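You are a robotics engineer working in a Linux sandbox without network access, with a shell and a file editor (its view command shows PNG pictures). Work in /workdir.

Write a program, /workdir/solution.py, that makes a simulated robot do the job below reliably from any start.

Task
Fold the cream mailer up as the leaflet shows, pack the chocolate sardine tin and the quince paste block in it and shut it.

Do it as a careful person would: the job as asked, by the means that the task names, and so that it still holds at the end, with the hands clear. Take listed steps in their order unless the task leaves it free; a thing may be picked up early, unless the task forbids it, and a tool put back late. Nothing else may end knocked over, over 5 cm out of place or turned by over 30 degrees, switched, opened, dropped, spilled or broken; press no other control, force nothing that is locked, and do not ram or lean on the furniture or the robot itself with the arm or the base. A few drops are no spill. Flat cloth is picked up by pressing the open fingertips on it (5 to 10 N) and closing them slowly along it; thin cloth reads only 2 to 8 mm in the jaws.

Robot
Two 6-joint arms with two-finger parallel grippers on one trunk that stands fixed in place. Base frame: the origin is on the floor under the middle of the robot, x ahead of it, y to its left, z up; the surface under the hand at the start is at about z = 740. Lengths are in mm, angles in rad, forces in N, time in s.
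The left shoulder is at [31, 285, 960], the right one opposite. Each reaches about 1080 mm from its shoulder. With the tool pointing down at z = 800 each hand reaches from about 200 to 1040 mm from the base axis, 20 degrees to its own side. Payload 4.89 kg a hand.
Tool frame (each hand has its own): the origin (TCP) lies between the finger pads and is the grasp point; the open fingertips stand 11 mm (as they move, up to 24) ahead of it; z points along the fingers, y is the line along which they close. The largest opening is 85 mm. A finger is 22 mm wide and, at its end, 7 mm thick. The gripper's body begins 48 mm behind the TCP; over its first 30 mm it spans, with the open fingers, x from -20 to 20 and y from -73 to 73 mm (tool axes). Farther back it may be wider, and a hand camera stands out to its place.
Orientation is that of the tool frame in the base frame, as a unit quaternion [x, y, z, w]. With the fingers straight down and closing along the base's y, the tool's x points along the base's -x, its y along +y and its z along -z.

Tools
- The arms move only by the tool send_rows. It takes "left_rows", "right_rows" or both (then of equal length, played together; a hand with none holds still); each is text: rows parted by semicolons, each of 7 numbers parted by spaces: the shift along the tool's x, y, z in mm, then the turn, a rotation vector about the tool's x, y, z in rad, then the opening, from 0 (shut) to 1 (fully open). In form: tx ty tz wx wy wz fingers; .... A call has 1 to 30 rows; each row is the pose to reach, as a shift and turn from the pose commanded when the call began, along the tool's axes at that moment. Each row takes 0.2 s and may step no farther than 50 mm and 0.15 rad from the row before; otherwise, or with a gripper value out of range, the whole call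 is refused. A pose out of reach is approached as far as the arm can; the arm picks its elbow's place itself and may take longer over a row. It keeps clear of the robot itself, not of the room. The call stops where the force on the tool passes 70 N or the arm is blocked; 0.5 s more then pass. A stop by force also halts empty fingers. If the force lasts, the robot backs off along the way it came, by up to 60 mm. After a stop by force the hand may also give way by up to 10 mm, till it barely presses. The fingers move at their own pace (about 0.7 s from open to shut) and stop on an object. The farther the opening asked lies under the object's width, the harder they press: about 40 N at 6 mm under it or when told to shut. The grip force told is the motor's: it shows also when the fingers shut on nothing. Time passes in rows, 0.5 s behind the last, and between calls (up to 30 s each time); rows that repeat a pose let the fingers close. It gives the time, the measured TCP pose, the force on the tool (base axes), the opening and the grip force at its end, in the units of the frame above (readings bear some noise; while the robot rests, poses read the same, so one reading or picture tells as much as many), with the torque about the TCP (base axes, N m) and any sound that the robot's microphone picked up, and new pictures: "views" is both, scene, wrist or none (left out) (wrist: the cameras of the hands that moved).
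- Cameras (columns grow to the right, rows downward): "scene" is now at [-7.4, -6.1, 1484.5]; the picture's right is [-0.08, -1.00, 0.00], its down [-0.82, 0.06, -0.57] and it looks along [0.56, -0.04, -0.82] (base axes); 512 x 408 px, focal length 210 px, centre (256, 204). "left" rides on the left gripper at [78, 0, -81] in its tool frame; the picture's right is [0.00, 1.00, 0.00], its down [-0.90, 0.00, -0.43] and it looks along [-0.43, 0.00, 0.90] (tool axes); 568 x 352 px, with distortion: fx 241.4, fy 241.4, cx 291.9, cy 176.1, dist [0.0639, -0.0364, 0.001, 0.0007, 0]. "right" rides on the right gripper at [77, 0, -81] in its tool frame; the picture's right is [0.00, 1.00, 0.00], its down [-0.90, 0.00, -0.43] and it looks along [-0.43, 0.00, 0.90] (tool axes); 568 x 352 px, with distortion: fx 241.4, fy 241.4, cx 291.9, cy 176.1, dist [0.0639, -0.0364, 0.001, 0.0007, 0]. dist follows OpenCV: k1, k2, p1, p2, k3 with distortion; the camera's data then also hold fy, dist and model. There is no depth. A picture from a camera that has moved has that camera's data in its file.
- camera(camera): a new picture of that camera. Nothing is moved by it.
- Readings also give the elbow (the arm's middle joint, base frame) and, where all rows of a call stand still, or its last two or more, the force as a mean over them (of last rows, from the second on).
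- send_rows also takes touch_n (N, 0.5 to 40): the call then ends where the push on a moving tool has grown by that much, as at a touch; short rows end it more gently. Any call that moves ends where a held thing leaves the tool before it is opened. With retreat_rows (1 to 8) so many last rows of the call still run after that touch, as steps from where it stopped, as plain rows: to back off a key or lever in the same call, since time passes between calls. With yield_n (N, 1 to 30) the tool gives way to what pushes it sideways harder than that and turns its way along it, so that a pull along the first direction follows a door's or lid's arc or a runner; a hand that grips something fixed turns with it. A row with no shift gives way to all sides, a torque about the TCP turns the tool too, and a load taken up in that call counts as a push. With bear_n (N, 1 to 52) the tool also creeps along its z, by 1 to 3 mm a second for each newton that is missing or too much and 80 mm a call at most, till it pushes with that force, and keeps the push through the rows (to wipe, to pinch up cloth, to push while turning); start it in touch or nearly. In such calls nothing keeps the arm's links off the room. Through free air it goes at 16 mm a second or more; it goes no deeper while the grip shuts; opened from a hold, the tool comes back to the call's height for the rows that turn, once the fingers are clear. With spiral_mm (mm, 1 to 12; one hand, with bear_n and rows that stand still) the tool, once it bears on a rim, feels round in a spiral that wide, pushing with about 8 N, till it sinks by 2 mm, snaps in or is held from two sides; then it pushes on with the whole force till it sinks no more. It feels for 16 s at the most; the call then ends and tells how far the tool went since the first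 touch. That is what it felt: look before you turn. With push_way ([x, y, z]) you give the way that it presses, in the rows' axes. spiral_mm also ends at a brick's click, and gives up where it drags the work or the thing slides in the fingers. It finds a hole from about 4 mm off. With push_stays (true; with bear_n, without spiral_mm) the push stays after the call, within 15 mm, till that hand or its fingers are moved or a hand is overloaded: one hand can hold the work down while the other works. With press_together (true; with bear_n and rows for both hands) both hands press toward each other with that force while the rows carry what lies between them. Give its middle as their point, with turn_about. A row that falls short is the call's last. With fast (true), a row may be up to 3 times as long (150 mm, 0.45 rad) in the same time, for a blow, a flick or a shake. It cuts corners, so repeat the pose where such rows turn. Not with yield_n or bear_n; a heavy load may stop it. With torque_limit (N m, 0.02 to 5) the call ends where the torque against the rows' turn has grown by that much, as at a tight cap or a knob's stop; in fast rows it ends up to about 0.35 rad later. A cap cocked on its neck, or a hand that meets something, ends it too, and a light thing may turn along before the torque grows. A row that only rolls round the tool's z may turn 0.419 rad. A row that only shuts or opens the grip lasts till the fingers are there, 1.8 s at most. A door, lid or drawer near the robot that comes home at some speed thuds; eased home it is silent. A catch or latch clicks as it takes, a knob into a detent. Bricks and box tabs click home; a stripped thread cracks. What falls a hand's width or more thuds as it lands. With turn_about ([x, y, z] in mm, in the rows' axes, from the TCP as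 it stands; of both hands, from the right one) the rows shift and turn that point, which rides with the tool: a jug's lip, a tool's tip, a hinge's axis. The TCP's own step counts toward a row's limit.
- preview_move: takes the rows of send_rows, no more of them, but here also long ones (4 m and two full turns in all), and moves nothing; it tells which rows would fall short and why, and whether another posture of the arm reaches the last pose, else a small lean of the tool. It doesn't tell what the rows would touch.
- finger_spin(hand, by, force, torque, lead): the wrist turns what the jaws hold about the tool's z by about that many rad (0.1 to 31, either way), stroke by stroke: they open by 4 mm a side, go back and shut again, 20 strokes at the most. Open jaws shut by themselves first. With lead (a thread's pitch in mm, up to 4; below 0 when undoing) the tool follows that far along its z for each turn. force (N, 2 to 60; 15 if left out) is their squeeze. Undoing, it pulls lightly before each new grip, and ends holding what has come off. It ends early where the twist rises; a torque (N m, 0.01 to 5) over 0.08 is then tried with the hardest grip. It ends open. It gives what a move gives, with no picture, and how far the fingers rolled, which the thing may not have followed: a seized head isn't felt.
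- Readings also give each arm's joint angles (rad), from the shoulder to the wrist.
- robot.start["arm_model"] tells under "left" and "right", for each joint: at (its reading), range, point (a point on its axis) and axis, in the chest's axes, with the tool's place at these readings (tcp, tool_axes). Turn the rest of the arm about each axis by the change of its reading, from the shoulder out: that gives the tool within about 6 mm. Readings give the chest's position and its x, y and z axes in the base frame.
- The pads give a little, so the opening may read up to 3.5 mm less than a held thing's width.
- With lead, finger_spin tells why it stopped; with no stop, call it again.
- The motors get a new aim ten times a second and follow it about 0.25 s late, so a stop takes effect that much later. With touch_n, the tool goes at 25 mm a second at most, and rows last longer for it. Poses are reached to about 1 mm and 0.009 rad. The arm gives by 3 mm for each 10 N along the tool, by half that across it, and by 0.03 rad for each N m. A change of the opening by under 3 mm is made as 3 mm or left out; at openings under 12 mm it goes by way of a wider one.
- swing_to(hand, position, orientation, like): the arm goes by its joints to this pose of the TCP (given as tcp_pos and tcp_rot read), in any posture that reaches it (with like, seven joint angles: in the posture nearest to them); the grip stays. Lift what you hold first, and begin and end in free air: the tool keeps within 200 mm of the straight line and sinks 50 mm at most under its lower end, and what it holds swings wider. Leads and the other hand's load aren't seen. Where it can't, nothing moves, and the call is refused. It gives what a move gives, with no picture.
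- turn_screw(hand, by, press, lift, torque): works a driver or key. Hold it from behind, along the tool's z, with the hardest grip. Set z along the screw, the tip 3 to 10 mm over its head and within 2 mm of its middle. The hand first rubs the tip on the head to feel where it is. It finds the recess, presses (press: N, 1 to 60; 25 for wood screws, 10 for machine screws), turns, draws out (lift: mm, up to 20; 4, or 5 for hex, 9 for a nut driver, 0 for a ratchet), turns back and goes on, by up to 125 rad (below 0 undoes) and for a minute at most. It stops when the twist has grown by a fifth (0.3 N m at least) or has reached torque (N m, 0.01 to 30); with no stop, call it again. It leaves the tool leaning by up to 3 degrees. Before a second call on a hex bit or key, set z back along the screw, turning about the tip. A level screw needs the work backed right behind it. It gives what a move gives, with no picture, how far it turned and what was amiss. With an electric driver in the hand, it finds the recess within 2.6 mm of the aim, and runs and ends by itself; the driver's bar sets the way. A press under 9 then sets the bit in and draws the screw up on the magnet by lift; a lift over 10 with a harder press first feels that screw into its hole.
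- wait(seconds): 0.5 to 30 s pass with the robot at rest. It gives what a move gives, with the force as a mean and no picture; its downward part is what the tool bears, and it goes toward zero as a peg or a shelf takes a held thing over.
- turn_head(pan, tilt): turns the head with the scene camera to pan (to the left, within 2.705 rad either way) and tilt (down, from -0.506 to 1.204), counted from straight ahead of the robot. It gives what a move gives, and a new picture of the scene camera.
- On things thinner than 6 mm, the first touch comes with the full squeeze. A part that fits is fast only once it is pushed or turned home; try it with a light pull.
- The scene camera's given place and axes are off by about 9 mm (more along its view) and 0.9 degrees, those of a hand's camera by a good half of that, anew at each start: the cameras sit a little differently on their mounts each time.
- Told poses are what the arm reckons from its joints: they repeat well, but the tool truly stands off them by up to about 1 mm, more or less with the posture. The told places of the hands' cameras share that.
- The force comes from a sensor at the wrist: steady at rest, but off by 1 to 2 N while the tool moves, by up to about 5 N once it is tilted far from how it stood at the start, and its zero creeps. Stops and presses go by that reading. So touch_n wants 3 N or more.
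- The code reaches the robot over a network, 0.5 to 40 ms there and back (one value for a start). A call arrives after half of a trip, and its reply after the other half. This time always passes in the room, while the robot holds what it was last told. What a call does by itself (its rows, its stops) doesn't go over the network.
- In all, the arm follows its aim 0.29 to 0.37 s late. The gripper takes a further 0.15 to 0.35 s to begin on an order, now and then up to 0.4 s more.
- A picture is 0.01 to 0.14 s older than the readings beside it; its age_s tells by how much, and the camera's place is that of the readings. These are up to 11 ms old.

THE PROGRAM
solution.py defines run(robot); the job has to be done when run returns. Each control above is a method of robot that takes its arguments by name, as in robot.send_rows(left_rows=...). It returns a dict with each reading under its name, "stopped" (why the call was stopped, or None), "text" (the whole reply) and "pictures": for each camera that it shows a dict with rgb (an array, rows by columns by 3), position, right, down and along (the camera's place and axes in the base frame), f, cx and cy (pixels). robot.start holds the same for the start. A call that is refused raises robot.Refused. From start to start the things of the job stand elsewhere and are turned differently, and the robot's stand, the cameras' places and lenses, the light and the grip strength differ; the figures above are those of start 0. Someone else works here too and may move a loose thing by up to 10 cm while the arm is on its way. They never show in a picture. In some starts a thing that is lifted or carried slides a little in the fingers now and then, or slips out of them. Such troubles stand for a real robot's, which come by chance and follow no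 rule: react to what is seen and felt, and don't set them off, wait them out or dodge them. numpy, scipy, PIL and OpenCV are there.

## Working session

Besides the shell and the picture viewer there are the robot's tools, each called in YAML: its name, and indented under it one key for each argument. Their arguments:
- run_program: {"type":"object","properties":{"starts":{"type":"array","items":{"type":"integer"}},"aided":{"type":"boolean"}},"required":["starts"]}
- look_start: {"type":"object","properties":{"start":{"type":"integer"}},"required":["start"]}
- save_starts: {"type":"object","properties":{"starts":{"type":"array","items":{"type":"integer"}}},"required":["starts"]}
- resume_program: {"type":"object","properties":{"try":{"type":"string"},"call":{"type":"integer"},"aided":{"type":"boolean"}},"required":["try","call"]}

Start 0 reads:
time: 0.0
left_tcp_pos: [529.5, 183.6, 1018.7]
left_tcp_rot: [0.0, 1.0, 0.0, 0.0]
left_contact_force: [0.0, 0.0, 0.0]
left_wrist_torque: [0.0, 0.0, 0.0]
left_opening: 85.2
left_grip_force: 0.0
left_joint angles: [0.209, 0.086, 0.0, 1.803, 1.888, 1.571, 0.209]
left_elbow: [93.9, 406.2, 1383.0]
right_tcp_pos: [642.5, -344.4, 998.9]
right_tcp_rot: [0.0, 1.0, 0.0, -0.001]
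right_contact_force: [0.0, 0.0, 0.0]
right_wrist_torque: [0.0, 0.0, 0.0]
right_opening: 85.2
right_grip_force: 0.1
right_joint angles: [-0.101, 0.244, 0.0, 1.669, 1.911, 1.571, -0.101]
right_elbow: [163.1, -423.1, 1371.9]
chest position: [0.1, -0.0, 960.1]
chest axes: [[1.0, 0.0004, 0.0], [-0.0004, 1.0, 0.0], [0.0, 0.0, 1.0]]
head pan, tilt: [-0.077, 0.969]
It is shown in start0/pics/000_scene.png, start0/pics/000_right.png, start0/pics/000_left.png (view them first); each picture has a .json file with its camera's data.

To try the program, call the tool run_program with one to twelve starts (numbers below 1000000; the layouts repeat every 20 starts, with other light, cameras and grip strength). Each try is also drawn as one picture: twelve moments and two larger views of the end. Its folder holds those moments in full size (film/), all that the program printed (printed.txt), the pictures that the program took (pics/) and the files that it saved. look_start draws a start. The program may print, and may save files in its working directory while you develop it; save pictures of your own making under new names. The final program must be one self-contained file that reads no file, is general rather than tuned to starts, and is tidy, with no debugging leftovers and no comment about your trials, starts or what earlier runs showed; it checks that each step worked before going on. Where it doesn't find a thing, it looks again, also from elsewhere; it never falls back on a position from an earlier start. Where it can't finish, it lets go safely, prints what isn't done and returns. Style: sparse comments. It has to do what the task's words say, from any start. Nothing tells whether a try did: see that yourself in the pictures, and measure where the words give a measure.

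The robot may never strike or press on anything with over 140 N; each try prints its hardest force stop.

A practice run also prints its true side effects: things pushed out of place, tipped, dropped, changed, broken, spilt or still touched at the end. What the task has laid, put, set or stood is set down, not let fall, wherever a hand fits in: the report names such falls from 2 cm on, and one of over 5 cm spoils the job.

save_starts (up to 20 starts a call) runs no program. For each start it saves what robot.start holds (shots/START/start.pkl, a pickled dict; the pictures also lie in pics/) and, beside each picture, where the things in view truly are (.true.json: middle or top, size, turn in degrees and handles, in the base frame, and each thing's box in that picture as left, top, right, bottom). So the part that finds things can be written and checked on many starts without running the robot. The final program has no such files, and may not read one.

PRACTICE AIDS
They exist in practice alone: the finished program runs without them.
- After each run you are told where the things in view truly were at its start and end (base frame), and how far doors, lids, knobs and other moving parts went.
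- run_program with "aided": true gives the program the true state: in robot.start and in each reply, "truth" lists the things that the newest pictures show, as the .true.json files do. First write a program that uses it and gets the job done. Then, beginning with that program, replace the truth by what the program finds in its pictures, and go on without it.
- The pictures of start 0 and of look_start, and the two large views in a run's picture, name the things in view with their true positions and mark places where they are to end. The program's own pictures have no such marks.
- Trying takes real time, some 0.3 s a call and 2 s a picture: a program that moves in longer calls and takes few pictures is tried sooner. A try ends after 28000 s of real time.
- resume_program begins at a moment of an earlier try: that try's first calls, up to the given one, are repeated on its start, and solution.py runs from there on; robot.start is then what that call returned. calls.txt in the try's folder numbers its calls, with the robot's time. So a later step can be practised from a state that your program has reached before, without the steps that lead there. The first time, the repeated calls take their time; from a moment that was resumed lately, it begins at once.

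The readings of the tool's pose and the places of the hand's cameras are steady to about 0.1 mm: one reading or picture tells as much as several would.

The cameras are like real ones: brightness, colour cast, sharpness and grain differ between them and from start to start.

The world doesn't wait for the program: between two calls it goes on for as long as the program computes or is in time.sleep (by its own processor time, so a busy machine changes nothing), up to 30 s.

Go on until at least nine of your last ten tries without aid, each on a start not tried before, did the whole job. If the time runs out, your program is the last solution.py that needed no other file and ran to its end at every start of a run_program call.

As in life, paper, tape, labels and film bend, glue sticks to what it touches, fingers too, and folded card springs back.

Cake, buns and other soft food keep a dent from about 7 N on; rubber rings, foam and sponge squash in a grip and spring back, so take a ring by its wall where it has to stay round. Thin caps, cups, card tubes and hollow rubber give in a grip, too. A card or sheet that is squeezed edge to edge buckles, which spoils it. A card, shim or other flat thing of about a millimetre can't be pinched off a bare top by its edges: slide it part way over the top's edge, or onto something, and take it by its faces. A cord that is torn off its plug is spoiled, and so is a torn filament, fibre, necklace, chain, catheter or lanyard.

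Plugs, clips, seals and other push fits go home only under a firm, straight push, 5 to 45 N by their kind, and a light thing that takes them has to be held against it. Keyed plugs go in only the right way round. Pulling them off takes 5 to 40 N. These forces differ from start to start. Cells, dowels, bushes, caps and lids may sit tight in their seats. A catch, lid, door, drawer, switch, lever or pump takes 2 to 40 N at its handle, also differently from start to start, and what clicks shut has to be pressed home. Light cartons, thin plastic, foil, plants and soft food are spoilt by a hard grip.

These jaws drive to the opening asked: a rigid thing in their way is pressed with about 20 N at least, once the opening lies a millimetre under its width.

```bash
cd /workdir; ls -laR . | head -50; cat start0/pics/*.json; nproc; free -g
```

```text
.:
total 16
drwxr-xr-x  4 agent agent 4096 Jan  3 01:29 .
drwxr-xr-x 22 root  root  4096 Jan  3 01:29 ..
drwxr-xr-x  2 agent agent 4096 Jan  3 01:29 pics
drwxr-xr-x  3 agent agent 4096 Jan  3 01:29 start0

./pics:
total 8
drwxr-xr-x 2 agent agent 4096 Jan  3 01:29 .
drwxr-xr-x 4 agent agent 4096 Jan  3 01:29 ..

./start0:
total 12
drwxr-xr-x 3 agent agent 4096 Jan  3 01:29 .
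drwxr-xr-x 4 agent agent 4096 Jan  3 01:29 ..
drwxr-xr-x 2 agent agent 4096 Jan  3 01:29 pics

./start0/pics:
total 880
drwxr-xr-x 2 agent agent   4096 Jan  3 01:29 .
drwxr-xr-x 3 agent agent   4096 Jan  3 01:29 ..
-rw-r--r-- 1 agent agent    272 Jan  1  1970 000_left.json
-rw-r--r-- 1 agent agent 299390 Jan  1  1970 000_left.png
-rw-r--r-- 1 agent agent    273 Jan  1  1970 000_right.json
-rw-r--r-- 1 agent agent 254198 Jan  1  1970 000_right.png
-rw-r--r-- 1 agent agent    193 Jan  1  1970 000_scene.json
-rw-r--r-- 1 agent agent 315565 Jan  1  1970 000_scene.png
{"position": [450.1, 183.7, 1099.3], "right": [-0.0019, 1.0, -0.0012], "down": [0.9025, 0.0022, 0.4307], "along": [0.4307, -0.0002, -0.9025], "f": 241.4, "cx": 291.9, "cy": 176.1, "fy": 241.4, "dist": [0.0639, -0.0364, 0.001, 0.0007, 0], "model": "radial", "age_s": 0.042}{"position": [564.9, -343.5, 1080.2], "right": [-0.0012, 1.0, -0.0014], "down": [0.9027, 0.0018, 0.4303], "along": [0.4303, -0.0008, -0.9027], "f": 241.4, "cx": 291.9, "cy": 176.1, "fy": 241.4, "dist": [0.0639, -0.0364, 0.001, 0.0007, 0], "model": "radial", "age_s": 0.052}{"position": [-7.4, -6.1, 1484.5], "right": [-0.0764, -0.9971, 0.0], "down": [-0.8216, 0.0629, -0.5666], "along": [0.565, -0.0433, -0.824], "f": 209.5, "cx": 256.0, "cy": 204.0, "age_s": 0.043}2
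               total        used        free      shared  buff/cache   available
Mem:               3           0           3           0           0           3
Swap:              0           0           0
```

View /workdir/start0/pics/000_scene.png

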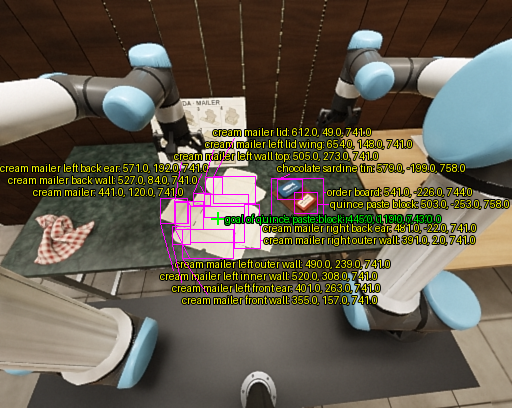

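View /workdir/start0/pics/000_right.png

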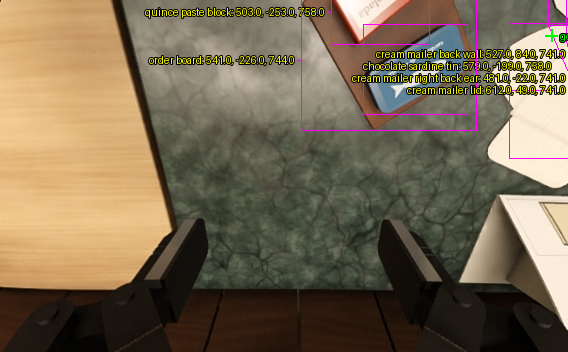

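View /workdir/start0/pics/000_left.png

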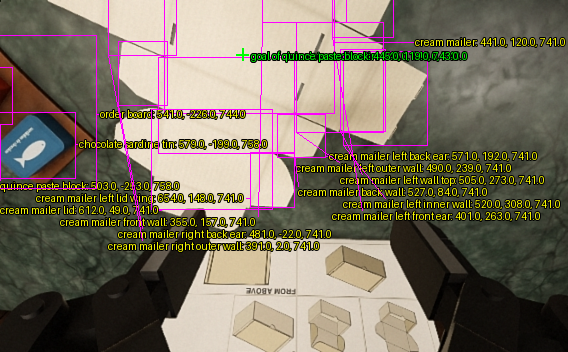

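save_starts:
  starts: [0,1,2,3,4,5,6,7,8,9,10,11,12,13,14,15,16,17,18,19]

```text
shots/0: start.pkl, pics/000_scene.true.json, pics/000_right.true.json, pics/000_left.true.json
shots/1: start.pkl, pics/000_scene.true.json, pics/000_right.true.json, pics/000_left.true.json
shots/2: start.pkl, pics/000_scene.true.json, pics/000_right.true.json, pics/000_left.true.json
shots/3: start.pkl, pics/000_scene.true.json, pics/000_right.true.json, pics/000_left.true.json
shots/4: start.pkl, pics/000_scene.true.json, pics/000_right.true.json, pics/000_left.true.json
shots/5: start.pkl, pics/000_scene.true.json, pics/000_right.true.json, pics/000_left.true.json
shots/6: start.pkl, pics/000_scene.true.json, pics/000_right.true.json, pics/000_left.true.json
shots/7: start.pkl, pics/000_scene.true.json, pics/000_right.true.json, pics/000_left.true.json
shots/8: start.pkl, pics/000_scene.true.json, pics/000_right.true.json, pics/000_left.true.json
shots/9: start.pkl, pics/000_scene.true.json, pics/000_right.true.json, pics/000_left.true.json
shots/10: start.pkl, pics/000_scene.true.json, pics/000_right.true.json, pics/000_left.true.json
shots/11: start.pkl, pics/000_scene.true.json, pics/000_right.true.json, pics/000_left.true.json
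shots/12: start.pkl, pics/000_scene.true.json, pics/000_right.true.json, pics/000_left.true.json
shots/13: start.pkl, pics/000_scene.true.json, pics/000_right.true.json, pics/000_left.true.json
shots/14: start.pkl, pics/000_scene.true.json, pics/000_right.true.json, pics/000_left.true.json
shots/15: start.pkl, pics/000_scene.true.json, pics/000_right.true.json, pics/000_left.true.json
shots/16: start.pkl, pics/000_scene.true.json, pics/000_right.true.json, pics/000_left.true.json
shots/17: start.pkl, pics/000_scene.true.json, pics/000_right.true.json, pics/000_left.true.json
shots/18: start.pkl, pics/000_scene.true.json, pics/000_right.true.json, pics/000_left.true.json
shots/19: start.pkl, pics/000_scene.true.json, pics/000_right.true.json, pics/000_left.true.json
```

```bash
cd /workdir; ls -R shots | head -30; cat shots/0/pics/*scene*.true.json
```

```text
shots:
0
1
10
11
12
13
14
15
16
17
18
19
2
3
4
5
6
7
8
9

shots/0:
pics
start.pkl

shots/0/pics:
000_left.json
000_left.png
000_left.true.json
{"time_s": 0.0, "things": [{"name": "cream mailer", "centre": [441.0, 120.0, 741.0], "size": [186.0, 118.0, 3.0], "yaw": -113.0, "tilt": 0, "foot_top_z": [740.0, 743.0], "box": [190, 206, 244, 242]}, {"name": "chocolate sardine tin", "centre": [579.0, -199.0, 758.0], "size": [106.0, 58.0, 21.0], "yaw": -58.0, "tilt": 0, "foot_top_z": [748.0, 769.0], "box": [277, 179, 302, 199]}, {"name": "cream mailer inside", "top": [445.0, 119.0, 743.0], "size": [142.0, 91.0], "yaw": -113.0}, {"name": "quince paste block", "centre": [503.0, -253.0, 758.0], "size": [85.0, 55.0, 21.0], "yaw": -51.0, "tilt": 0, "foot_top_z": [748.0, 769.0], "box": [294, 192, 317, 213]}, {"name": "cream mailer left back ear", "centre": [571.0, 192.0, 741.0], "handles": [[575.0, 213.0, 741.0]], "moves": "turns",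 "axis": [0.92, -0.39, 0.0], "pivot": [563.0, 167.0, 741.0], "now": 0.0, "shut_open": [90.0, 0.0], "box": [193, 193, 210, 205]}, {"name": "cream mailer left outer wall", "centre": [490.0, 239.0, 741.0], "moves": "turns", "axis": [0.92, -0.39, 0.0], "pivot": [477.0, 207.0, 741.0], "now": -0.0, "shut_open": [90.0, 0.0], "box": [175, 201, 203, 229]}, {"name": "cream mailer left wall top", "centre": [505.0, 273.0, 741.0], "moves": "turns", "axis": [0.92, -0.39, 0.0], "pivot": [504.0, 270.0, 741.0], "now": 0.0, "shut_open": [90.0, 0.0], "box": [174, 202, 188, 223]}, {"name": "cream mailer back wall", "centre": [527.0, 84.0, 741.0], "moves": "turns", "axis": [-0.39, -0.92, 0.0], "pivot": [495.0, 98.0, 741.0], "now": -0.0, "shut_open": [90.0, 0.0], "box": [204, 194, 248, 217]}, {"name": "order board", "centre": [541.0, -226.0, 744.0], "size": [140.0, 180.0, 8.0], "yaw": -54.0, "tilt": 0, "foot_top_z": [740.0, 748.0], "box": [271, 178, 323, 220]}, {"name": "cream mailer left inner wall", "centre": [520.0, 308.0, 741.0], "handles": [[530.0, 332.0, 741.0]], "moves": "turns", "axis": [0.92, -0.39, 0.0], "pivot": [506.0, 276.0, 741.0], "now": 0.0, "shut_open": [90.0, 0.0], "box": [160, 198, 187, 223]}, {"name": "cream mailer left lid wing", "centre": [654.0, 148.0, 741.0], "handles": [[675.0, 168.0, 741.0]], "moves": "turns", "axis": [0.92, -0.39, 0.0], "pivot": [642.0, 125.0, 741.0], "now": 0.0, "shut_open": [90.0, 0.0], "box": [205, 177, 222, 194]}, {"name": "cream mailer left front ear", "centre": [401.0, 263.0, 741.0], "handles": [[413.0, 281.0, 741.0]], "moves": "turns", "axis": [0.92, -0.39, 0.0], "pivot": [389.0, 240.0, 741.0], "now": -0.0, "shut_open": [90.0, 0.0], "box": [172, 226, 190, 244]}, {"name": "cream mailer lid", "centre": [612.0, 49.0, 741.0], "moves": "turns", "axis":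 [-0.39, -0.92, 0.0], "pivot": [559.0, 71.0, 741.0], "now": -0.0, "shut_open": [90.0, 0.0], "box": [213, 176, 255, 203]}, {"name": "cream mailer front wall", "centre": [355.0, 157.0, 741.0], "moves": "turns", "axis": [0.39, 0.92, 0.0], "pivot": [387.0, 143.0, 741.0], "now": 0.0, "shut_open": [90.0, 0.0], "box": [182, 229, 233, 258]}, {"name": "cream mailer right back ear", "centre": [481.0, -22.0, 741.0], "handles": [[469.0, -40.0, 741.0]], "moves": "turns", "axis": [-0.92, 0.39, 0.0], "pivot": [493.0, 1.0, 741.0], "now": 0.0, "shut_open": [90.0, 0.0], "box": [244, 204, 259, 220]}, {"name": "cream mailer right outer wall", "centre": [391.0, 2.0, 741.0], "moves": "turns", "axis": [-0.92, 0.39, 0.0], "pivot": [405.0, 34.0, 741.0], "now": -0.0, "shut_open": [90.0, 0.0], "box": [234, 217, 260, 248]}]}
```

```bash
cd /workdir; cat > dump.py <<'E'
import json,glob,pickle,sys
for s in range(20):
    T={}
    for c in ['scene','left','right']:
        for t in json.load(open(f'shots/{s}/pics/000_{c}.true.json'))['things']: T[t['name']]=t
    d=pickle.load(open(f'shots/{s}/start.pkl','rb'))
    print(s, d['left_tcp_pos'], d['right_tcp_pos'], d.get('chest position'), d.get('head pan, tilt'))
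    for n,t in T.items():
        if 'moves' not in t: print('    ',n,t.get('centre',t.get('top')),t['size'],t['yaw'])
    if s==0:
        print(d.keys()); print(d['arm_model']); print(d['text'])
E
python dump.py
```

```text
0 [529.5, 183.6, 1018.7] [642.5, -344.4, 998.9] [0.1, -0.0, 960.1] [-0.077, 0.969]
     cream mailer [441.0, 120.0, 741.0] [186.0, 118.0, 3.0] -113.0
     chocolate sardine tin [579.0, -199.0, 758.0] [106.0, 58.0, 21.0] -58.0
     cream mailer inside [445.0, 119.0, 743.0] [142.0, 91.0] -113.0
     quince paste block [503.0, -253.0, 758.0] [85.0, 55.0, 21.0] -51.0
     order board [541.0, -226.0, 744.0] [140.0, 180.0, 8.0] -54.0
dict_keys(['stopped', 'text', 'time', 'left_tcp_pos', 'left_tcp_rot', 'left_contact_force', 'left_wrist_torque', 'left_opening', 'left_grip_force', 'left_joint angles', 'left_elbow', 'right_tcp_pos', 'right_tcp_rot', 'right_contact_force', 'right_wrist_torque', 'right_opening', 'right_grip_force', 'right_joint angles', 'right_elbow', 'chest position', 'chest axes', 'head pan, tilt', 'pictures', 'arm_model'])
{'left': {'at': [0.20909, 0.0857, 0.0, 1.80362, 1.88862, 1.57045, 0.20909], 'range': [[-2.96706, 2.96706], [-1.65806, 1.95477], [0.0, 0.0], [0.03491, 2.86234], [-1.15192, 4.76475], [-2.96706, 2.96706], [-3.05433, 3.05433]], 'point': [[60.0, 420.0, 0.0], [31.4, 285.0, 0.0], [31.4, 285.0, 0.0], [94.2, 405.6, 423.4], [458.3, 328.3, 300.7], [432.0, 204.1, 300.7], [529.7, 183.3, 200.6]], 'axis': [[0.0, 0.0, -1.0], [0.2076, 0.9782, 0.0], [0.0, 0.0, 0.0], [0.2076, 0.9782, 0.0], [-0.2076, -0.9782, 0.0], [0.9782, -0.2076, -0.0007], [0.0007, 0.0002, 1.0]], 'slides': [False, False, False, False, False, False, False], 'tcp': [529.6, 183.3, 58.6], 'tool_axes': [[-1.0, 0.0, 0.0007], [0.0, 1.0, -0.0002], [-0.0007, -0.0002, -1.0]]}, 'right':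 {'at': [-0.10123, 0.24382, 0.0, 1.66871, 1.91148, 1.57132, -0.10053], 'range': [[-2.96706, 2.96706], [-1.65806, 1.95477], [0.0, 0.0], [0.03491, 2.86234], [-1.15192, 4.76475], [-2.96706, 2.96706], [-3.05433, 3.05433]], 'point': [[60.0, -420.0, 0.0], [73.9, -282.7, 0.0], [73.9, -282.7, 0.0], [162.8, -423.4, 412.4], [530.2, -460.7, 281.0], [543.1, -334.3, 281.0], [642.4, -344.5, 180.9]], 'axis': [[0.0, 0.0, 1.0], [0.101, 0.9949, 0.0], [0.0, 0.0, 0.0], [0.101, 0.9949, 0.0], [-0.101, -0.9949, 0.0], [-0.9949, 0.101, 0.001], [-0.0011, -0.0004, -1.0]], 'slides': [False, False, False, False, False, False, False], 'tcp': [642.3, -344.5, 38.9], 'tool_axes': [[-1.0, 0.0006, 0.0011], [0.0006, 1.0, -0.0004], [-0.0011, -0.0004, -1.0]]}}
time: 0.0
left_tcp_pos: [529.5, 183.6, 1018.7]
left_tcp_rot: [0.0, 1.0, 0.0, 0.0]
left_contact_force: [0.0, 0.0, 0.0]
left_wrist_torque: [0.0, 0.0, 0.0]
left_opening: 85.2
left_grip_force: 0.0
left_joint angles: [0.209, 0.086, 0.0, 1.803, 1.888, 1.571, 0.209]
left_elbow: [93.9, 406.2, 1383.0]
right_tcp_pos: [642.5, -344.4, 998.9]
right_tcp_rot: [0.0, 1.0, 0.0, -0.001]
right_contact_force: [0.0, 0.0, 0.0]
right_wrist_torque: [0.0, 0.0, 0.0]
right_opening: 85.2
right_grip_force: 0.1
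right_joint angles: [-0.101, 0.244, 0.0, 1.669, 1.911, 1.571, -0.101]
right_elbow: [163.1, -423.1, 1371.9]
chest position: [0.1, -0.0, 960.1]
chest axes: [[1.0, 0.0004, 0.0], [-0.0004, 1.0, 0.0], [0.0, 0.0, 1.0]]
head pan, tilt: [-0.077, 0.969]
1 [622.7, 326.1, 1040.1] [538.1, -156.8, 1051.7] [-0.1, 0.2, 960.0] [0.176, 0.984]
     cream mailer [444.0, 214.0, 741.0] [186.0, 118.0, 3.0] -87.0
     chocolate sardine tin [583.0, -130.0, 758.0] [106.0, 58.0, 21.0] -12.0
     cream mailer inside [448.0, 214.0, 743.0] [142.0, 91.0] -87.0
     quince paste block [571.0, -223.0, 758.0] [85.0, 55.0, 21.0] -5.0
     order board [577.0, -177.0, 744.0] [140.0, 180.0, 8.0] -8.0
     leaflet [863.0, 169.0, 873.0] [420.0, 193.0, 265.0] -89.0
2 [640.3, 90.7, 989.5] [647.9, -435.3, 1000.3] [-0.0, -0.1, 960.0] [-0.372, 0.981]
     cream mailer [450.0, 80.0, 741.0] [186.0, 118.0, 3.0] -64.0
     chocolate sardine tin [536.0, -350.0, 758.0] [106.0, 58.0, 21.0] -93.0
     cream mailer inside [453.0, 82.0, 743.0] [142.0, 91.0] -64.0
     quince paste block [442.0, -352.0, 758.0] [85.0, 55.0, 21.0] -86.0
     leaflet [855.0, 74.0, 873.0] [420.0, 193.0, 265.0] -90.0
     order board [489.0, -351.0, 744.0] [140.0, 180.0, 8.0] -89.0
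3 [544.2, 134.7, 1039.4] [570.9, -338.8, 994.7] [-0.0, -0.2, 960.1] [-0.176, 1.035]
     cream mailer [403.0, 107.0, 741.0] [186.0, 118.0, 3.0] -78.0
     chocolate sardine tin [444.0, -314.0, 758.0] [106.0, 58.0, 21.0] 149.0
     cream mailer inside [407.0, 107.0, 743.0] [142.0, 91.0] -78.0
     quince paste block [487.0, -230.0, 758.0] [85.0, 55.0, 21.0] 156.0
     order board [466.0, -272.0, 744.0] [140.0, 180.0, 8.0] 153.0
     leaflet [807.0, 122.0, 873.0] [420.0, 193.0, 265.0] -88.0
4 [520.4, 207.9, 1010.6] [681.2, -366.5, 998.2] [-0.0, -0.2, 960.0] [-0.068, 1.075]
     cream mailer [367.0, 135.0, 741.0] [186.0, 118.0, 3.0] -96.0
     chocolate sardine tin [404.0, -269.0, 758.0] [106.0, 58.0, 21.0] -128.0
     cream mailer inside [371.0, 135.0, 743.0] [142.0, 91.0] -96.0
     quince paste block [326.0, -217.0, 758.0] [85.0, 55.0, 21.0] -121.0
     leaflet [802.0, 117.0, 873.0] [420.0, 193.0, 265.0] -90.0
5 [534.4, 169.5, 999.2] [648.7, -413.6, 1027.6] [0.2, 0.1, 959.7] [-0.204, 1.061]
     cream mailer [371.0, 122.0, 741.0] [186.0, 118.0, 3.0] -75.0
     chocolate sardine tin [461.0, -312.0, 758.0] [106.0, 58.0, 21.0] 158.0
     cream mailer inside [375.0, 123.0, 743.0] [142.0, 91.0] -75.0
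     quince paste block [490.0, -223.0, 758.0] [85.0, 55.0, 21.0] 165.0
     leaflet [811.0, 147.0, 873.0] [420.0, 193.0, 265.0] -88.0
6 [647.2, 378.9, 982.9] [672.8, -288.0, 1020.2] [-0.0, -0.0, 960.1] [0.12, 1.005]
     cream mailer [435.0, 224.0, 741.0] [186.0, 118.0, 3.0] -100.0
     chocolate sardine tin [487.0, -194.0, 758.0] [106.0, 58.0, 21.0] 34.0
     cream mailer inside [439.0, 223.0, 743.0] [142.0, 91.0] -100.0
     quince paste block [545.0, -268.0, 758.0] [85.0, 55.0, 21.0] 41.0
     order board [516.0, -231.0, 744.0] [140.0, 180.0, 8.0] 38.0
     leaflet [867.0, 178.0, 873.0] [420.0, 193.0, 265.0] -90.0
7 [549.5, 294.7, 1030.3] [581.1, -156.7, 972.7] [-0.1, 0.0, 959.8] [0.105, 0.902]
     cream mailer [559.0, 164.0, 741.0] [186.0, 118.0, 3.0] -80.0
     chocolate sardine tin [675.0, -229.0, 758.0] [106.0, 58.0, 21.0] -169.0
     cream mailer inside [563.0, 164.0, 743.0] [142.0, 91.0] -80.0
     quince paste block [651.0, -138.0, 758.0] [85.0, 55.0, 21.0] -162.0
     order board [663.0, -184.0, 744.0] [140.0, 180.0, 8.0] -165.0
8 [616.8, 360.7, 1062.9] [611.0, -251.5, 1034.2] [-0.1, 0.1, 959.9] [0.127, 0.995]
     cream mailer [511.0, 194.0, 741.0] [186.0, 118.0, 3.0] -106.0
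     chocolate sardine tin [453.0, -214.0, 758.0] [106.0, 58.0, 21.0] 117.0
     cream mailer inside [515.0, 193.0, 743.0] [142.0, 91.0] -106.0
     quince paste block [534.0, -166.0, 758.0] [85.0, 55.0, 21.0] 124.0
     order board [493.0, -190.0, 744.0] [140.0, 180.0, 8.0] 121.0
     leaflet [917.0, 228.0, 873.0] [420.0, 193.0, 265.0] -90.0
9 [667.8, 266.7, 1060.2] [611.3, -245.1, 999.6] [-0.1, -0.1, 959.8] [0.028, 0.988]
     cream mailer [478.0, 121.0, 741.0] [186.0, 118.0, 3.0] -73.0
     chocolate sardine tin [481.0, -267.0, 758.0] [106.0, 58.0, 21.0] 157.0
     cream mailer inside [481.0, 122.0, 743.0] [142.0, 91.0] -73.0
     quince paste block [511.0, -178.0, 758.0] [85.0, 55.0, 21.0] 164.0
     order board [496.0, -223.0, 744.0] [140.0, 180.0, 8.0] 161.0
     leaflet [912.0, 179.0, 873.0] [420.0, 193.0, 265.0] -88.0
10 [617.9, 359.3, 1026.9] [548.4, -117.5, 975.7] [-0.1, -0.0, 960.2] [0.19, 0.981]
     cream mailer [426.0, 219.0, 741.0] [186.0, 118.0, 3.0] -70.0
     chocolate sardine tin [570.0, -73.0, 758.0] [106.0, 58.0, 21.0] 35.0
     cream mailer inside [430.0, 220.0, 743.0] [142.0, 91.0] -70.0
     quince paste block [630.0, -145.0, 758.0] [85.0, 55.0, 21.0] 42.0
     order board [600.0, -109.0, 744.0] [140.0, 180.0, 8.0] 39.0
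     leaflet [865.0, 282.0, 873.0] [420.0, 193.0, 265.0] -90.0
11 [579.4, 464.0, 1052.5] [542.8, -142.2, 1043.2] [0.1, 0.1, 960.1] [0.154, 0.909]
     cream mailer [551.0, 276.0, 741.0] [186.0, 118.0, 3.0] -64.0
     chocolate sardine tin [683.0, -162.0, 758.0] [106.0, 58.0, 21.0] -130.0
     cream mailer inside [555.0, 278.0, 743.0] [142.0, 91.0] -64.0
     quince paste block [607.0, -106.0, 758.0] [85.0, 55.0, 21.0] -123.0
     order board [645.0, -134.0, 744.0] [140.0, 180.0, 8.0] -126.0
12 [532.4, 418.5, 1039.0] [542.0, -142.6, 1061.8] [-0.0, 0.1, 959.9] [0.164, 1.002]
     cream mailer [451.0, 231.0, 741.0] [186.0, 118.0, 3.0] -126.0
     chocolate sardine tin [509.0, -100.0, 758.0] [106.0, 58.0, 21.0] -54.0
     cream mailer inside [455.0, 229.0, 743.0] [142.0, 91.0] -126.0
     quince paste block [437.0, -161.0, 758.0] [85.0, 55.0, 21.0] -47.0
     order board [473.0, -131.0, 744.0] [140.0, 180.0, 8.0] -50.0
13 [553.7, 88.5, 1069.5] [594.5, -343.7, 995.3] [0.1, -0.1, 960.0] [-0.065, 1.061]
     cream mailer [391.0, 104.0, 741.0] [186.0, 118.0, 3.0] -90.0
     chocolate sardine tin [390.0, -251.0, 758.0] [106.0, 58.0, 21.0] -11.0
     cream mailer inside [395.0, 104.0, 743.0] [142.0, 91.0] -90.0
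     quince paste block [380.0, -344.0, 758.0] [85.0, 55.0, 21.0] -4.0
     order board [385.0, -297.0, 744.0] [140.0, 180.0, 8.0] -7.0
     leaflet [811.0, 83.0, 873.0] [420.0, 193.0, 265.0] -91.0
14 [611.2, 312.4, 993.9] [664.5, -306.3, 1078.7] [0.2, 0.1, 959.9] [-0.119, 0.976]
     cream mailer [460.0, 132.0, 741.0] [186.0, 118.0, 3.0] -75.0
     chocolate sardine tin [601.0, -249.0, 758.0] [106.0, 58.0, 21.0] -117.0
     cream mailer inside [464.0, 133.0, 743.0] [142.0, 91.0] -75.0
     quince paste block [514.0, -213.0, 758.0] [85.0, 55.0, 21.0] -110.0
     leaflet [867.0, 178.0, 873.0] [420.0, 193.0, 265.0] -90.0
     order board [558.0, -231.0, 744.0] [140.0, 180.0, 8.0] -113.0
15 [678.6, 407.9, 1026.8] [556.9, -65.3, 1037.8] [0.0, 0.0, 959.9] [0.079, 0.918]
     cream mailer [502.0, 290.0, 741.0] [186.0, 118.0, 3.0] -102.0
     chocolate sardine tin [590.0, -180.0, 758.0] [106.0, 58.0, 21.0] 130.0
     cream mailer inside [506.0, 290.0, 743.0] [142.0, 91.0] -102.0
     quince paste block [658.0, -115.0, 758.0] [85.0, 55.0, 21.0] 137.0
     order board [624.0, -147.0, 744.0] [140.0, 180.0, 8.0] 134.0
     leaflet [915.0, 269.0, 873.0] [420.0, 193.0, 265.0] -89.0
16 [581.9, 251.9, 984.9] [678.0, -284.5, 1031.7] [-0.0, -0.0, 959.8] [0.066, 0.962]
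     cream mailer [489.0, 164.0, 741.0] [186.0, 118.0, 3.0] -102.0
     chocolate sardine tin [605.0, -160.0, 758.0] [106.0, 58.0, 21.0] -88.0
     cream mailer inside [493.0, 163.0, 743.0] [142.0, 91.0] -102.0
     quince paste block [512.0, -169.0, 758.0] [85.0, 55.0, 21.0] -81.0
     order board [558.0, -165.0, 744.0] [140.0, 180.0, 8.0] -84.0
17 [581.5, 164.1, 1036.5] [639.1, -277.2, 1027.4] [0.0, 0.0, 960.2] [-0.234, 1.018]
     cream mailer [451.0, 115.0, 741.0] [186.0, 118.0, 3.0] -85.0
     chocolate sardine tin [483.0, -215.0, 758.0] [106.0, 58.0, 21.0] -43.0
     cream mailer inside [455.0, 115.0, 743.0] [142.0, 91.0] -85.0
     quince paste block [424.0, -288.0, 758.0] [85.0, 55.0, 21.0] -36.0
     order board [453.0, -252.0, 744.0] [140.0, 180.0, 8.0] -39.0
     leaflet [855.0, 190.0, 873.0] [420.0, 193.0, 265.0] -88.0
18 [609.2, 238.0, 991.7] [689.5, -352.1, 985.5] [0.1, 0.0, 960.0] [-0.01, 1.049]
     cream mailer [386.0, 123.0, 741.0] [186.0, 118.0, 3.0] -115.0
     chocolate sardine tin [487.0, -319.0, 758.0] [106.0, 58.0, 21.0] -155.0
     cream mailer inside [389.0, 121.0, 743.0] [142.0, 91.0] -115.0
     quince paste block [441.0, -237.0, 758.0] [85.0, 55.0, 21.0] -148.0
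     leaflet [811.0, 121.0, 873.0] [420.0, 193.0, 265.0] -88.0
     order board [464.0, -278.0, 744.0] [140.0, 180.0, 8.0] -151.0
19 [624.6, 278.7, 1044.7] [622.1, -165.0, 1007.9] [-0.2, -0.0, 959.8] [0.059, 0.922]
     cream mailer [516.0, 211.0, 741.0] [186.0, 118.0, 3.0] -96.0
     chocolate sardine tin [562.0, -238.0, 758.0] [106.0, 58.0, 21.0] 108.0
     cream mailer inside [520.0, 210.0, 743.0] [142.0, 91.0] -96.0
     quince paste block [649.0, -203.0, 758.0] [85.0, 55.0, 21.0] 115.0
     order board [605.0, -221.0, 744.0] [140.0, 180.0, 8.0] 112.0
```

```bash
cd /workdir; python -c "
from PIL import Image
for k in range(2):
    W=Image.new('RGB',(512*4,408*3))
    for i in range(10):
        W.paste(Image.open(f'shots/{k*10+i}/pics/000_scene.png'),((i%4)*512,(i//4)*408))
    W.save(f'/tmp/m{k}.png')
"
```

```text
(no output)
```

View /tmp/m0.png

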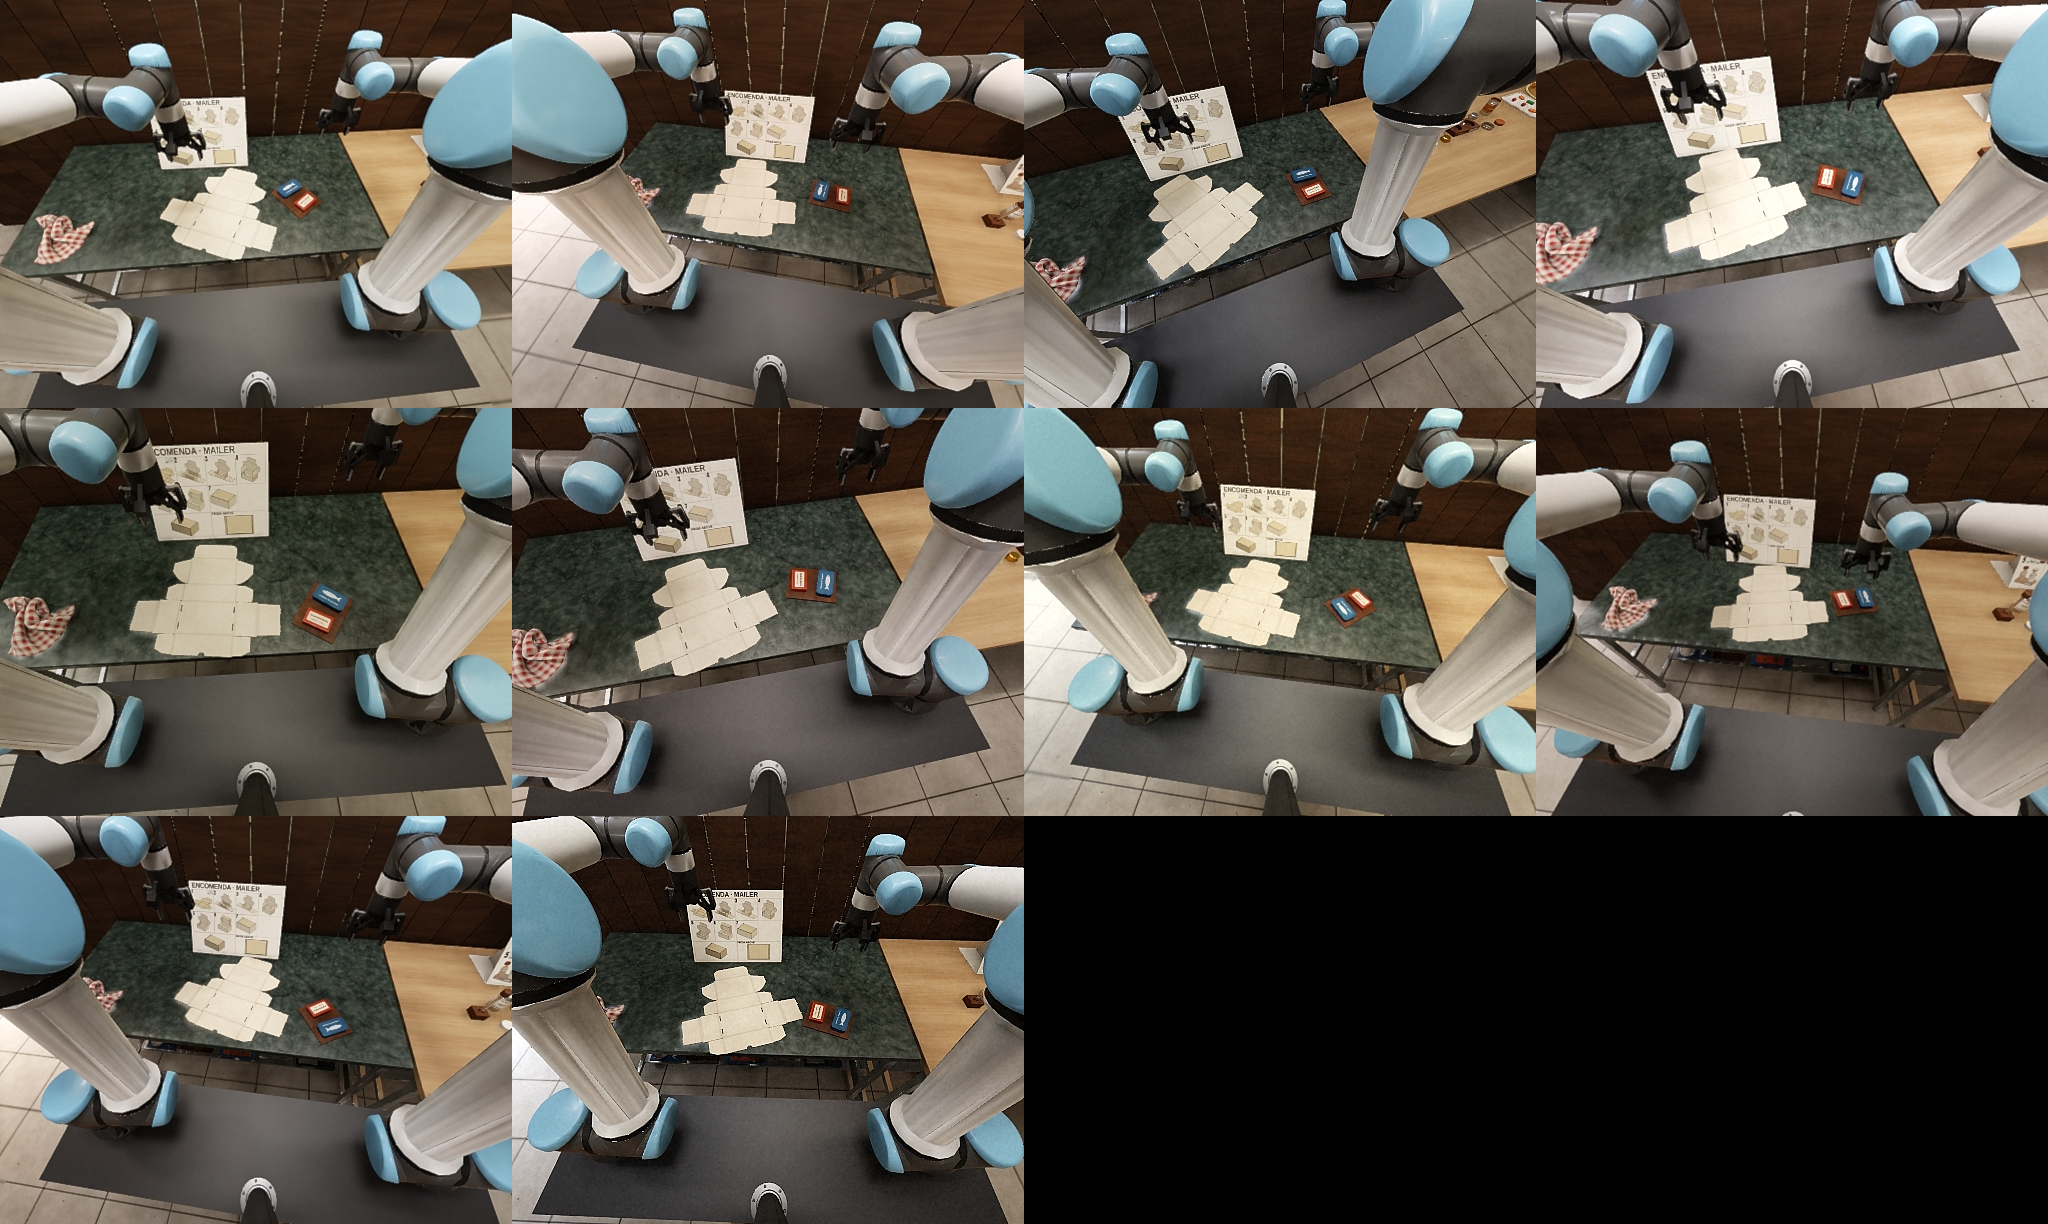

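View /tmp/m1.png

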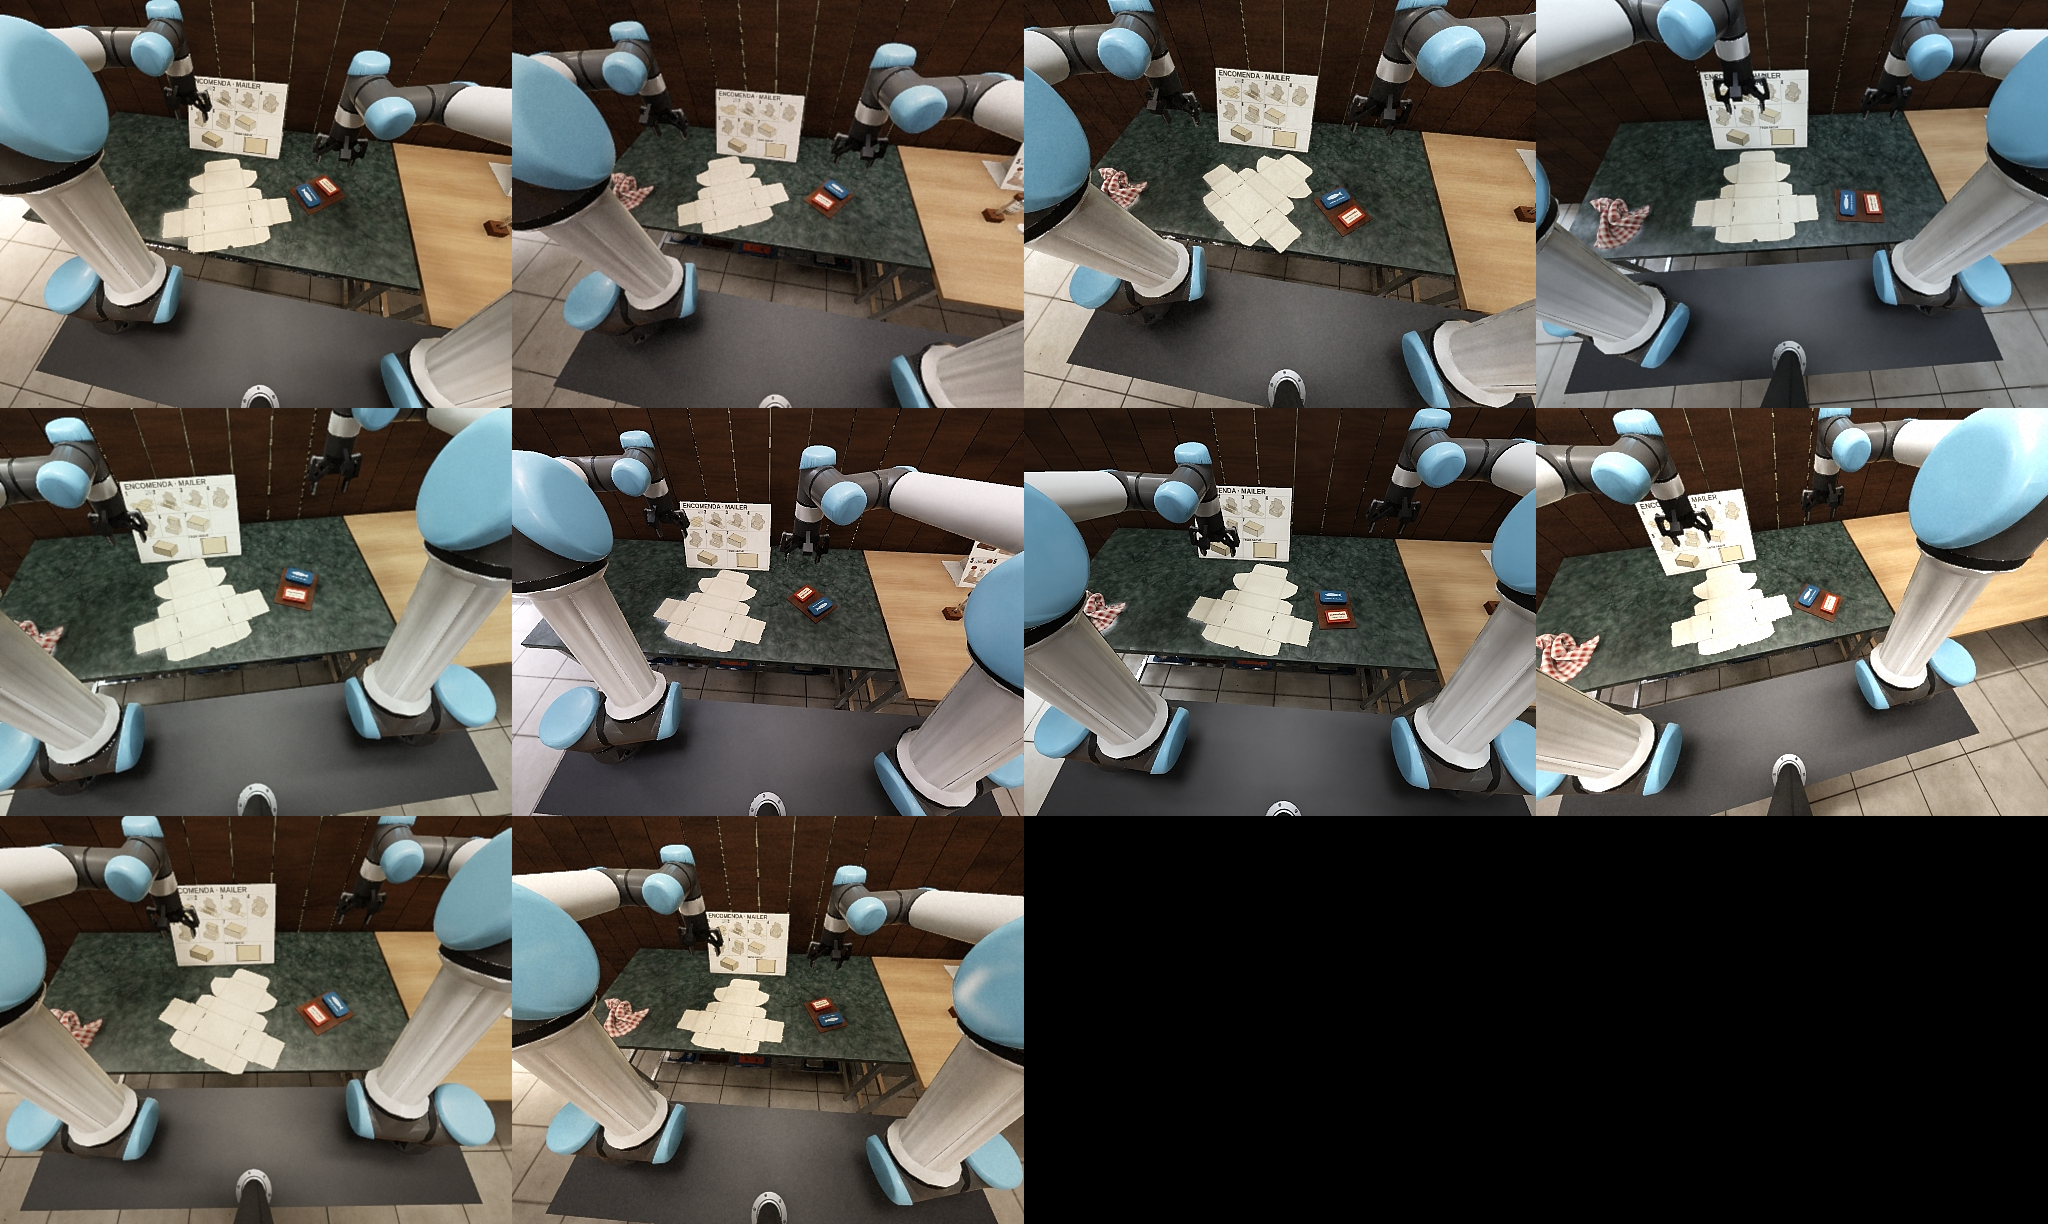

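```bash
cd /workdir; cat > dump2.py <<'E'
import json,glob,pickle,sys,numpy as np
from collections import defaultdict
A=defaultdict(list)
for s in range(20):
    T={}
    for c in ['scene','left','right']:
        for t in json.load(open(f'shots/{s}/pics/000_{c}.true.json'))['things']: T[t['name']]=t
    m=T['cream mailer']; a=np.radians(m['yaw']+90); R=np.array([[np.cos(a),-np.sin(a),0],[np.sin(a),np.cos(a),0],[0,0,1]])
    c=np.array(m['centre'])
    for n,t in T.items():
        if 'moves' in t:
            A[n].append(np.r_[R.T@(t['centre']-c),R.T@(t['pivot']-c),R.T@t['axis'],R.T@(t['handles'][0]-c) if 'handles' in t else [0,0,0],t['shut_open']])
    print(s,len(T))
np.set_printoptions(precision=1,suppress=True,linewidth=200)
for n,v in sorted(A.items()):
    print(f'{n:32s}',len(v),np.mean(v,0))
E
python dump2.py
```

```text
0 16
1 16
2 16
3 16
4 16
5 16
6 16
7 16
8 16
9 16
10 16
11 16
12 16
13 16
14 16
15 16
16 16
17 16
18 16
19 16
cream mailer back wall           20 [93.7 -0.1  0.  58.9 -0.1  0.  -0.  -1.   0.   0.   0.   0.  90.   0. ]
cream mailer front wall          5 [-93.1   0.3   0.  -58.8   0.1   0.    0.    1.    0.    0.    0.    0.   90.    0. ]
cream mailer left back ear       20 [ 92.4 116.2   0.   94.3  89.8   0.    1.   -0.    0.   88.5 136.7   0.   90.    0. ]
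cream mailer left front ear      10 [-92.2 116.3   0.  -94.1  90.    0.    1.   -0.    0.  -88.2 137.    0.   90.    0. ]
cream mailer left inner wall     13 [  0.2 203.2   0.    0.1 169.    0.    1.   -0.    0.    0.2 229.3   0.   90.    0. ]
cream mailer left lid wing       19 [185.8 107.7   0.  183.8  82.    0.    1.   -0.    0.  197.3 133.9   0.   90.    0. ]
cream mailer left outer wall     17 [  0.  128.    0.    0.   93.3   0.    1.   -0.    0.    0.    0.    0.   90.    0. ]
cream mailer left wall top       15 [  0.2 165.7   0.    0.2 162.4   0.    1.   -0.    0.    0.    0.    0.   90.    0. ]
cream mailer lid                 18 [185.4  -0.    0.  128.    0.    0.   -0.   -1.    0.    0.    0.    0.   90.    0. ]
cream mailer right back ear      14 [  91.9 -116.5    0.    94.2  -90.1    0.    -1.     0.     0.    87.9 -137.     0.    90.     0. ]
cream mailer right front ear     1 [ -92.7 -116.7    0.   -95.   -89.9    0.    -1.     0.     0.   -89.1 -136.6    0.    90.     0. ]
cream mailer right inner wall    9 [  -0.1 -203.     0.    -0.  -169.1    0.    -1.     0.     0.    -0.1 -229.5    0.    90.     0. ]
cream mailer right lid wing      13 [ 185.5 -107.9    0.   183.7  -82.3    0.    -1.     0.     0.   197.  -134.2    0.    90.     0. ]
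cream mailer right outer wall    9 [  -0.5 -128.4    0.    -0.1  -93.5    0.    -1.     0.     0.     0.     0.     0.    90.     0. ]
cream mailer right wall top      8 [  -0.5 -166.     0.    -0.7 -162.2    0.    -1.     0.     0.     0.     0.     0.    90.     0. ]
cream mailer tuck flap           17 [273.6  -0.4   0.  242.6  -0.5   0.   -0.   -1.    0.  296.6  -0.5   0.   90.    0. ]
```

```bash
cd /workdir; cat > solution.py <<'E'
import numpy as np
from scipy.spatial.transform import Rotation as Rot
from PIL import Image

def frame(z, x):
    z=np.array(z,float); z/=np.linalg.norm(z); x=np.array(x,float); x-=z*(x@z); x/=np.linalg.norm(x)
    return np.c_[x,np.cross(z,x),z]

def run(robot):
    st=robot.start
    print(st.get('truth'))
    r=st
    def go(hand,p,R,g=1):
        nonlocal r
        p0=np.array(r[hand+'_tcp_pos']); R0=Rot.from_quat(r[hand+'_tcp_rot']).as_matrix()
        d=R0.T@(np.array(p)-p0); w=Rot.from_matrix(R0.T@R).as_rotvec()
        n=int(max(np.linalg.norm(d)/45,np.linalg.norm(w)/.14))+1
        rows=';'.join(' '.join('%.4f'%v for v in np.r_[d*k/n,w*k/n,g]) for k in range(1,n+1))
        r=robot.send_rows(**{hand+'_rows':rows},views='wrist')
        print(r['text'])
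    go('left',[560,104,1000],frame([0.5,0,-1],[-1,0,0]))
    go('left',[640,104,960],frame([0.6,0,-1],[-1,0,0]))
    go('left',[660,184,980],frame([0.6,0,-1],[-1,0,0]))
    go('left',[660,4,980],frame([0.6,0,-1],[-1,0,0]))
    go('left',[660,184,900],frame([0.6,0,-1],[-1,0,0]))
    go('left',[660,4,900],frame([0.6,0,-1],[-1,0,0]))
    go('left',[420,104,1020],frame([-0.47,0,-1],[-1,0,0]))
    go('left',[420,104,900],frame([-0.47,0,-1],[-1,0,0]))
    go('left',[330,104,900],frame([-0.47,0,-1],[-1,0,0]))
    go('left',[330,250,850],frame([-0.47,0,-1],[-1,0,0]))
    go('left',[520,104,900],frame([-0.47,0,-1],[-1,0,0]))
E
```

```text
(no output)
```

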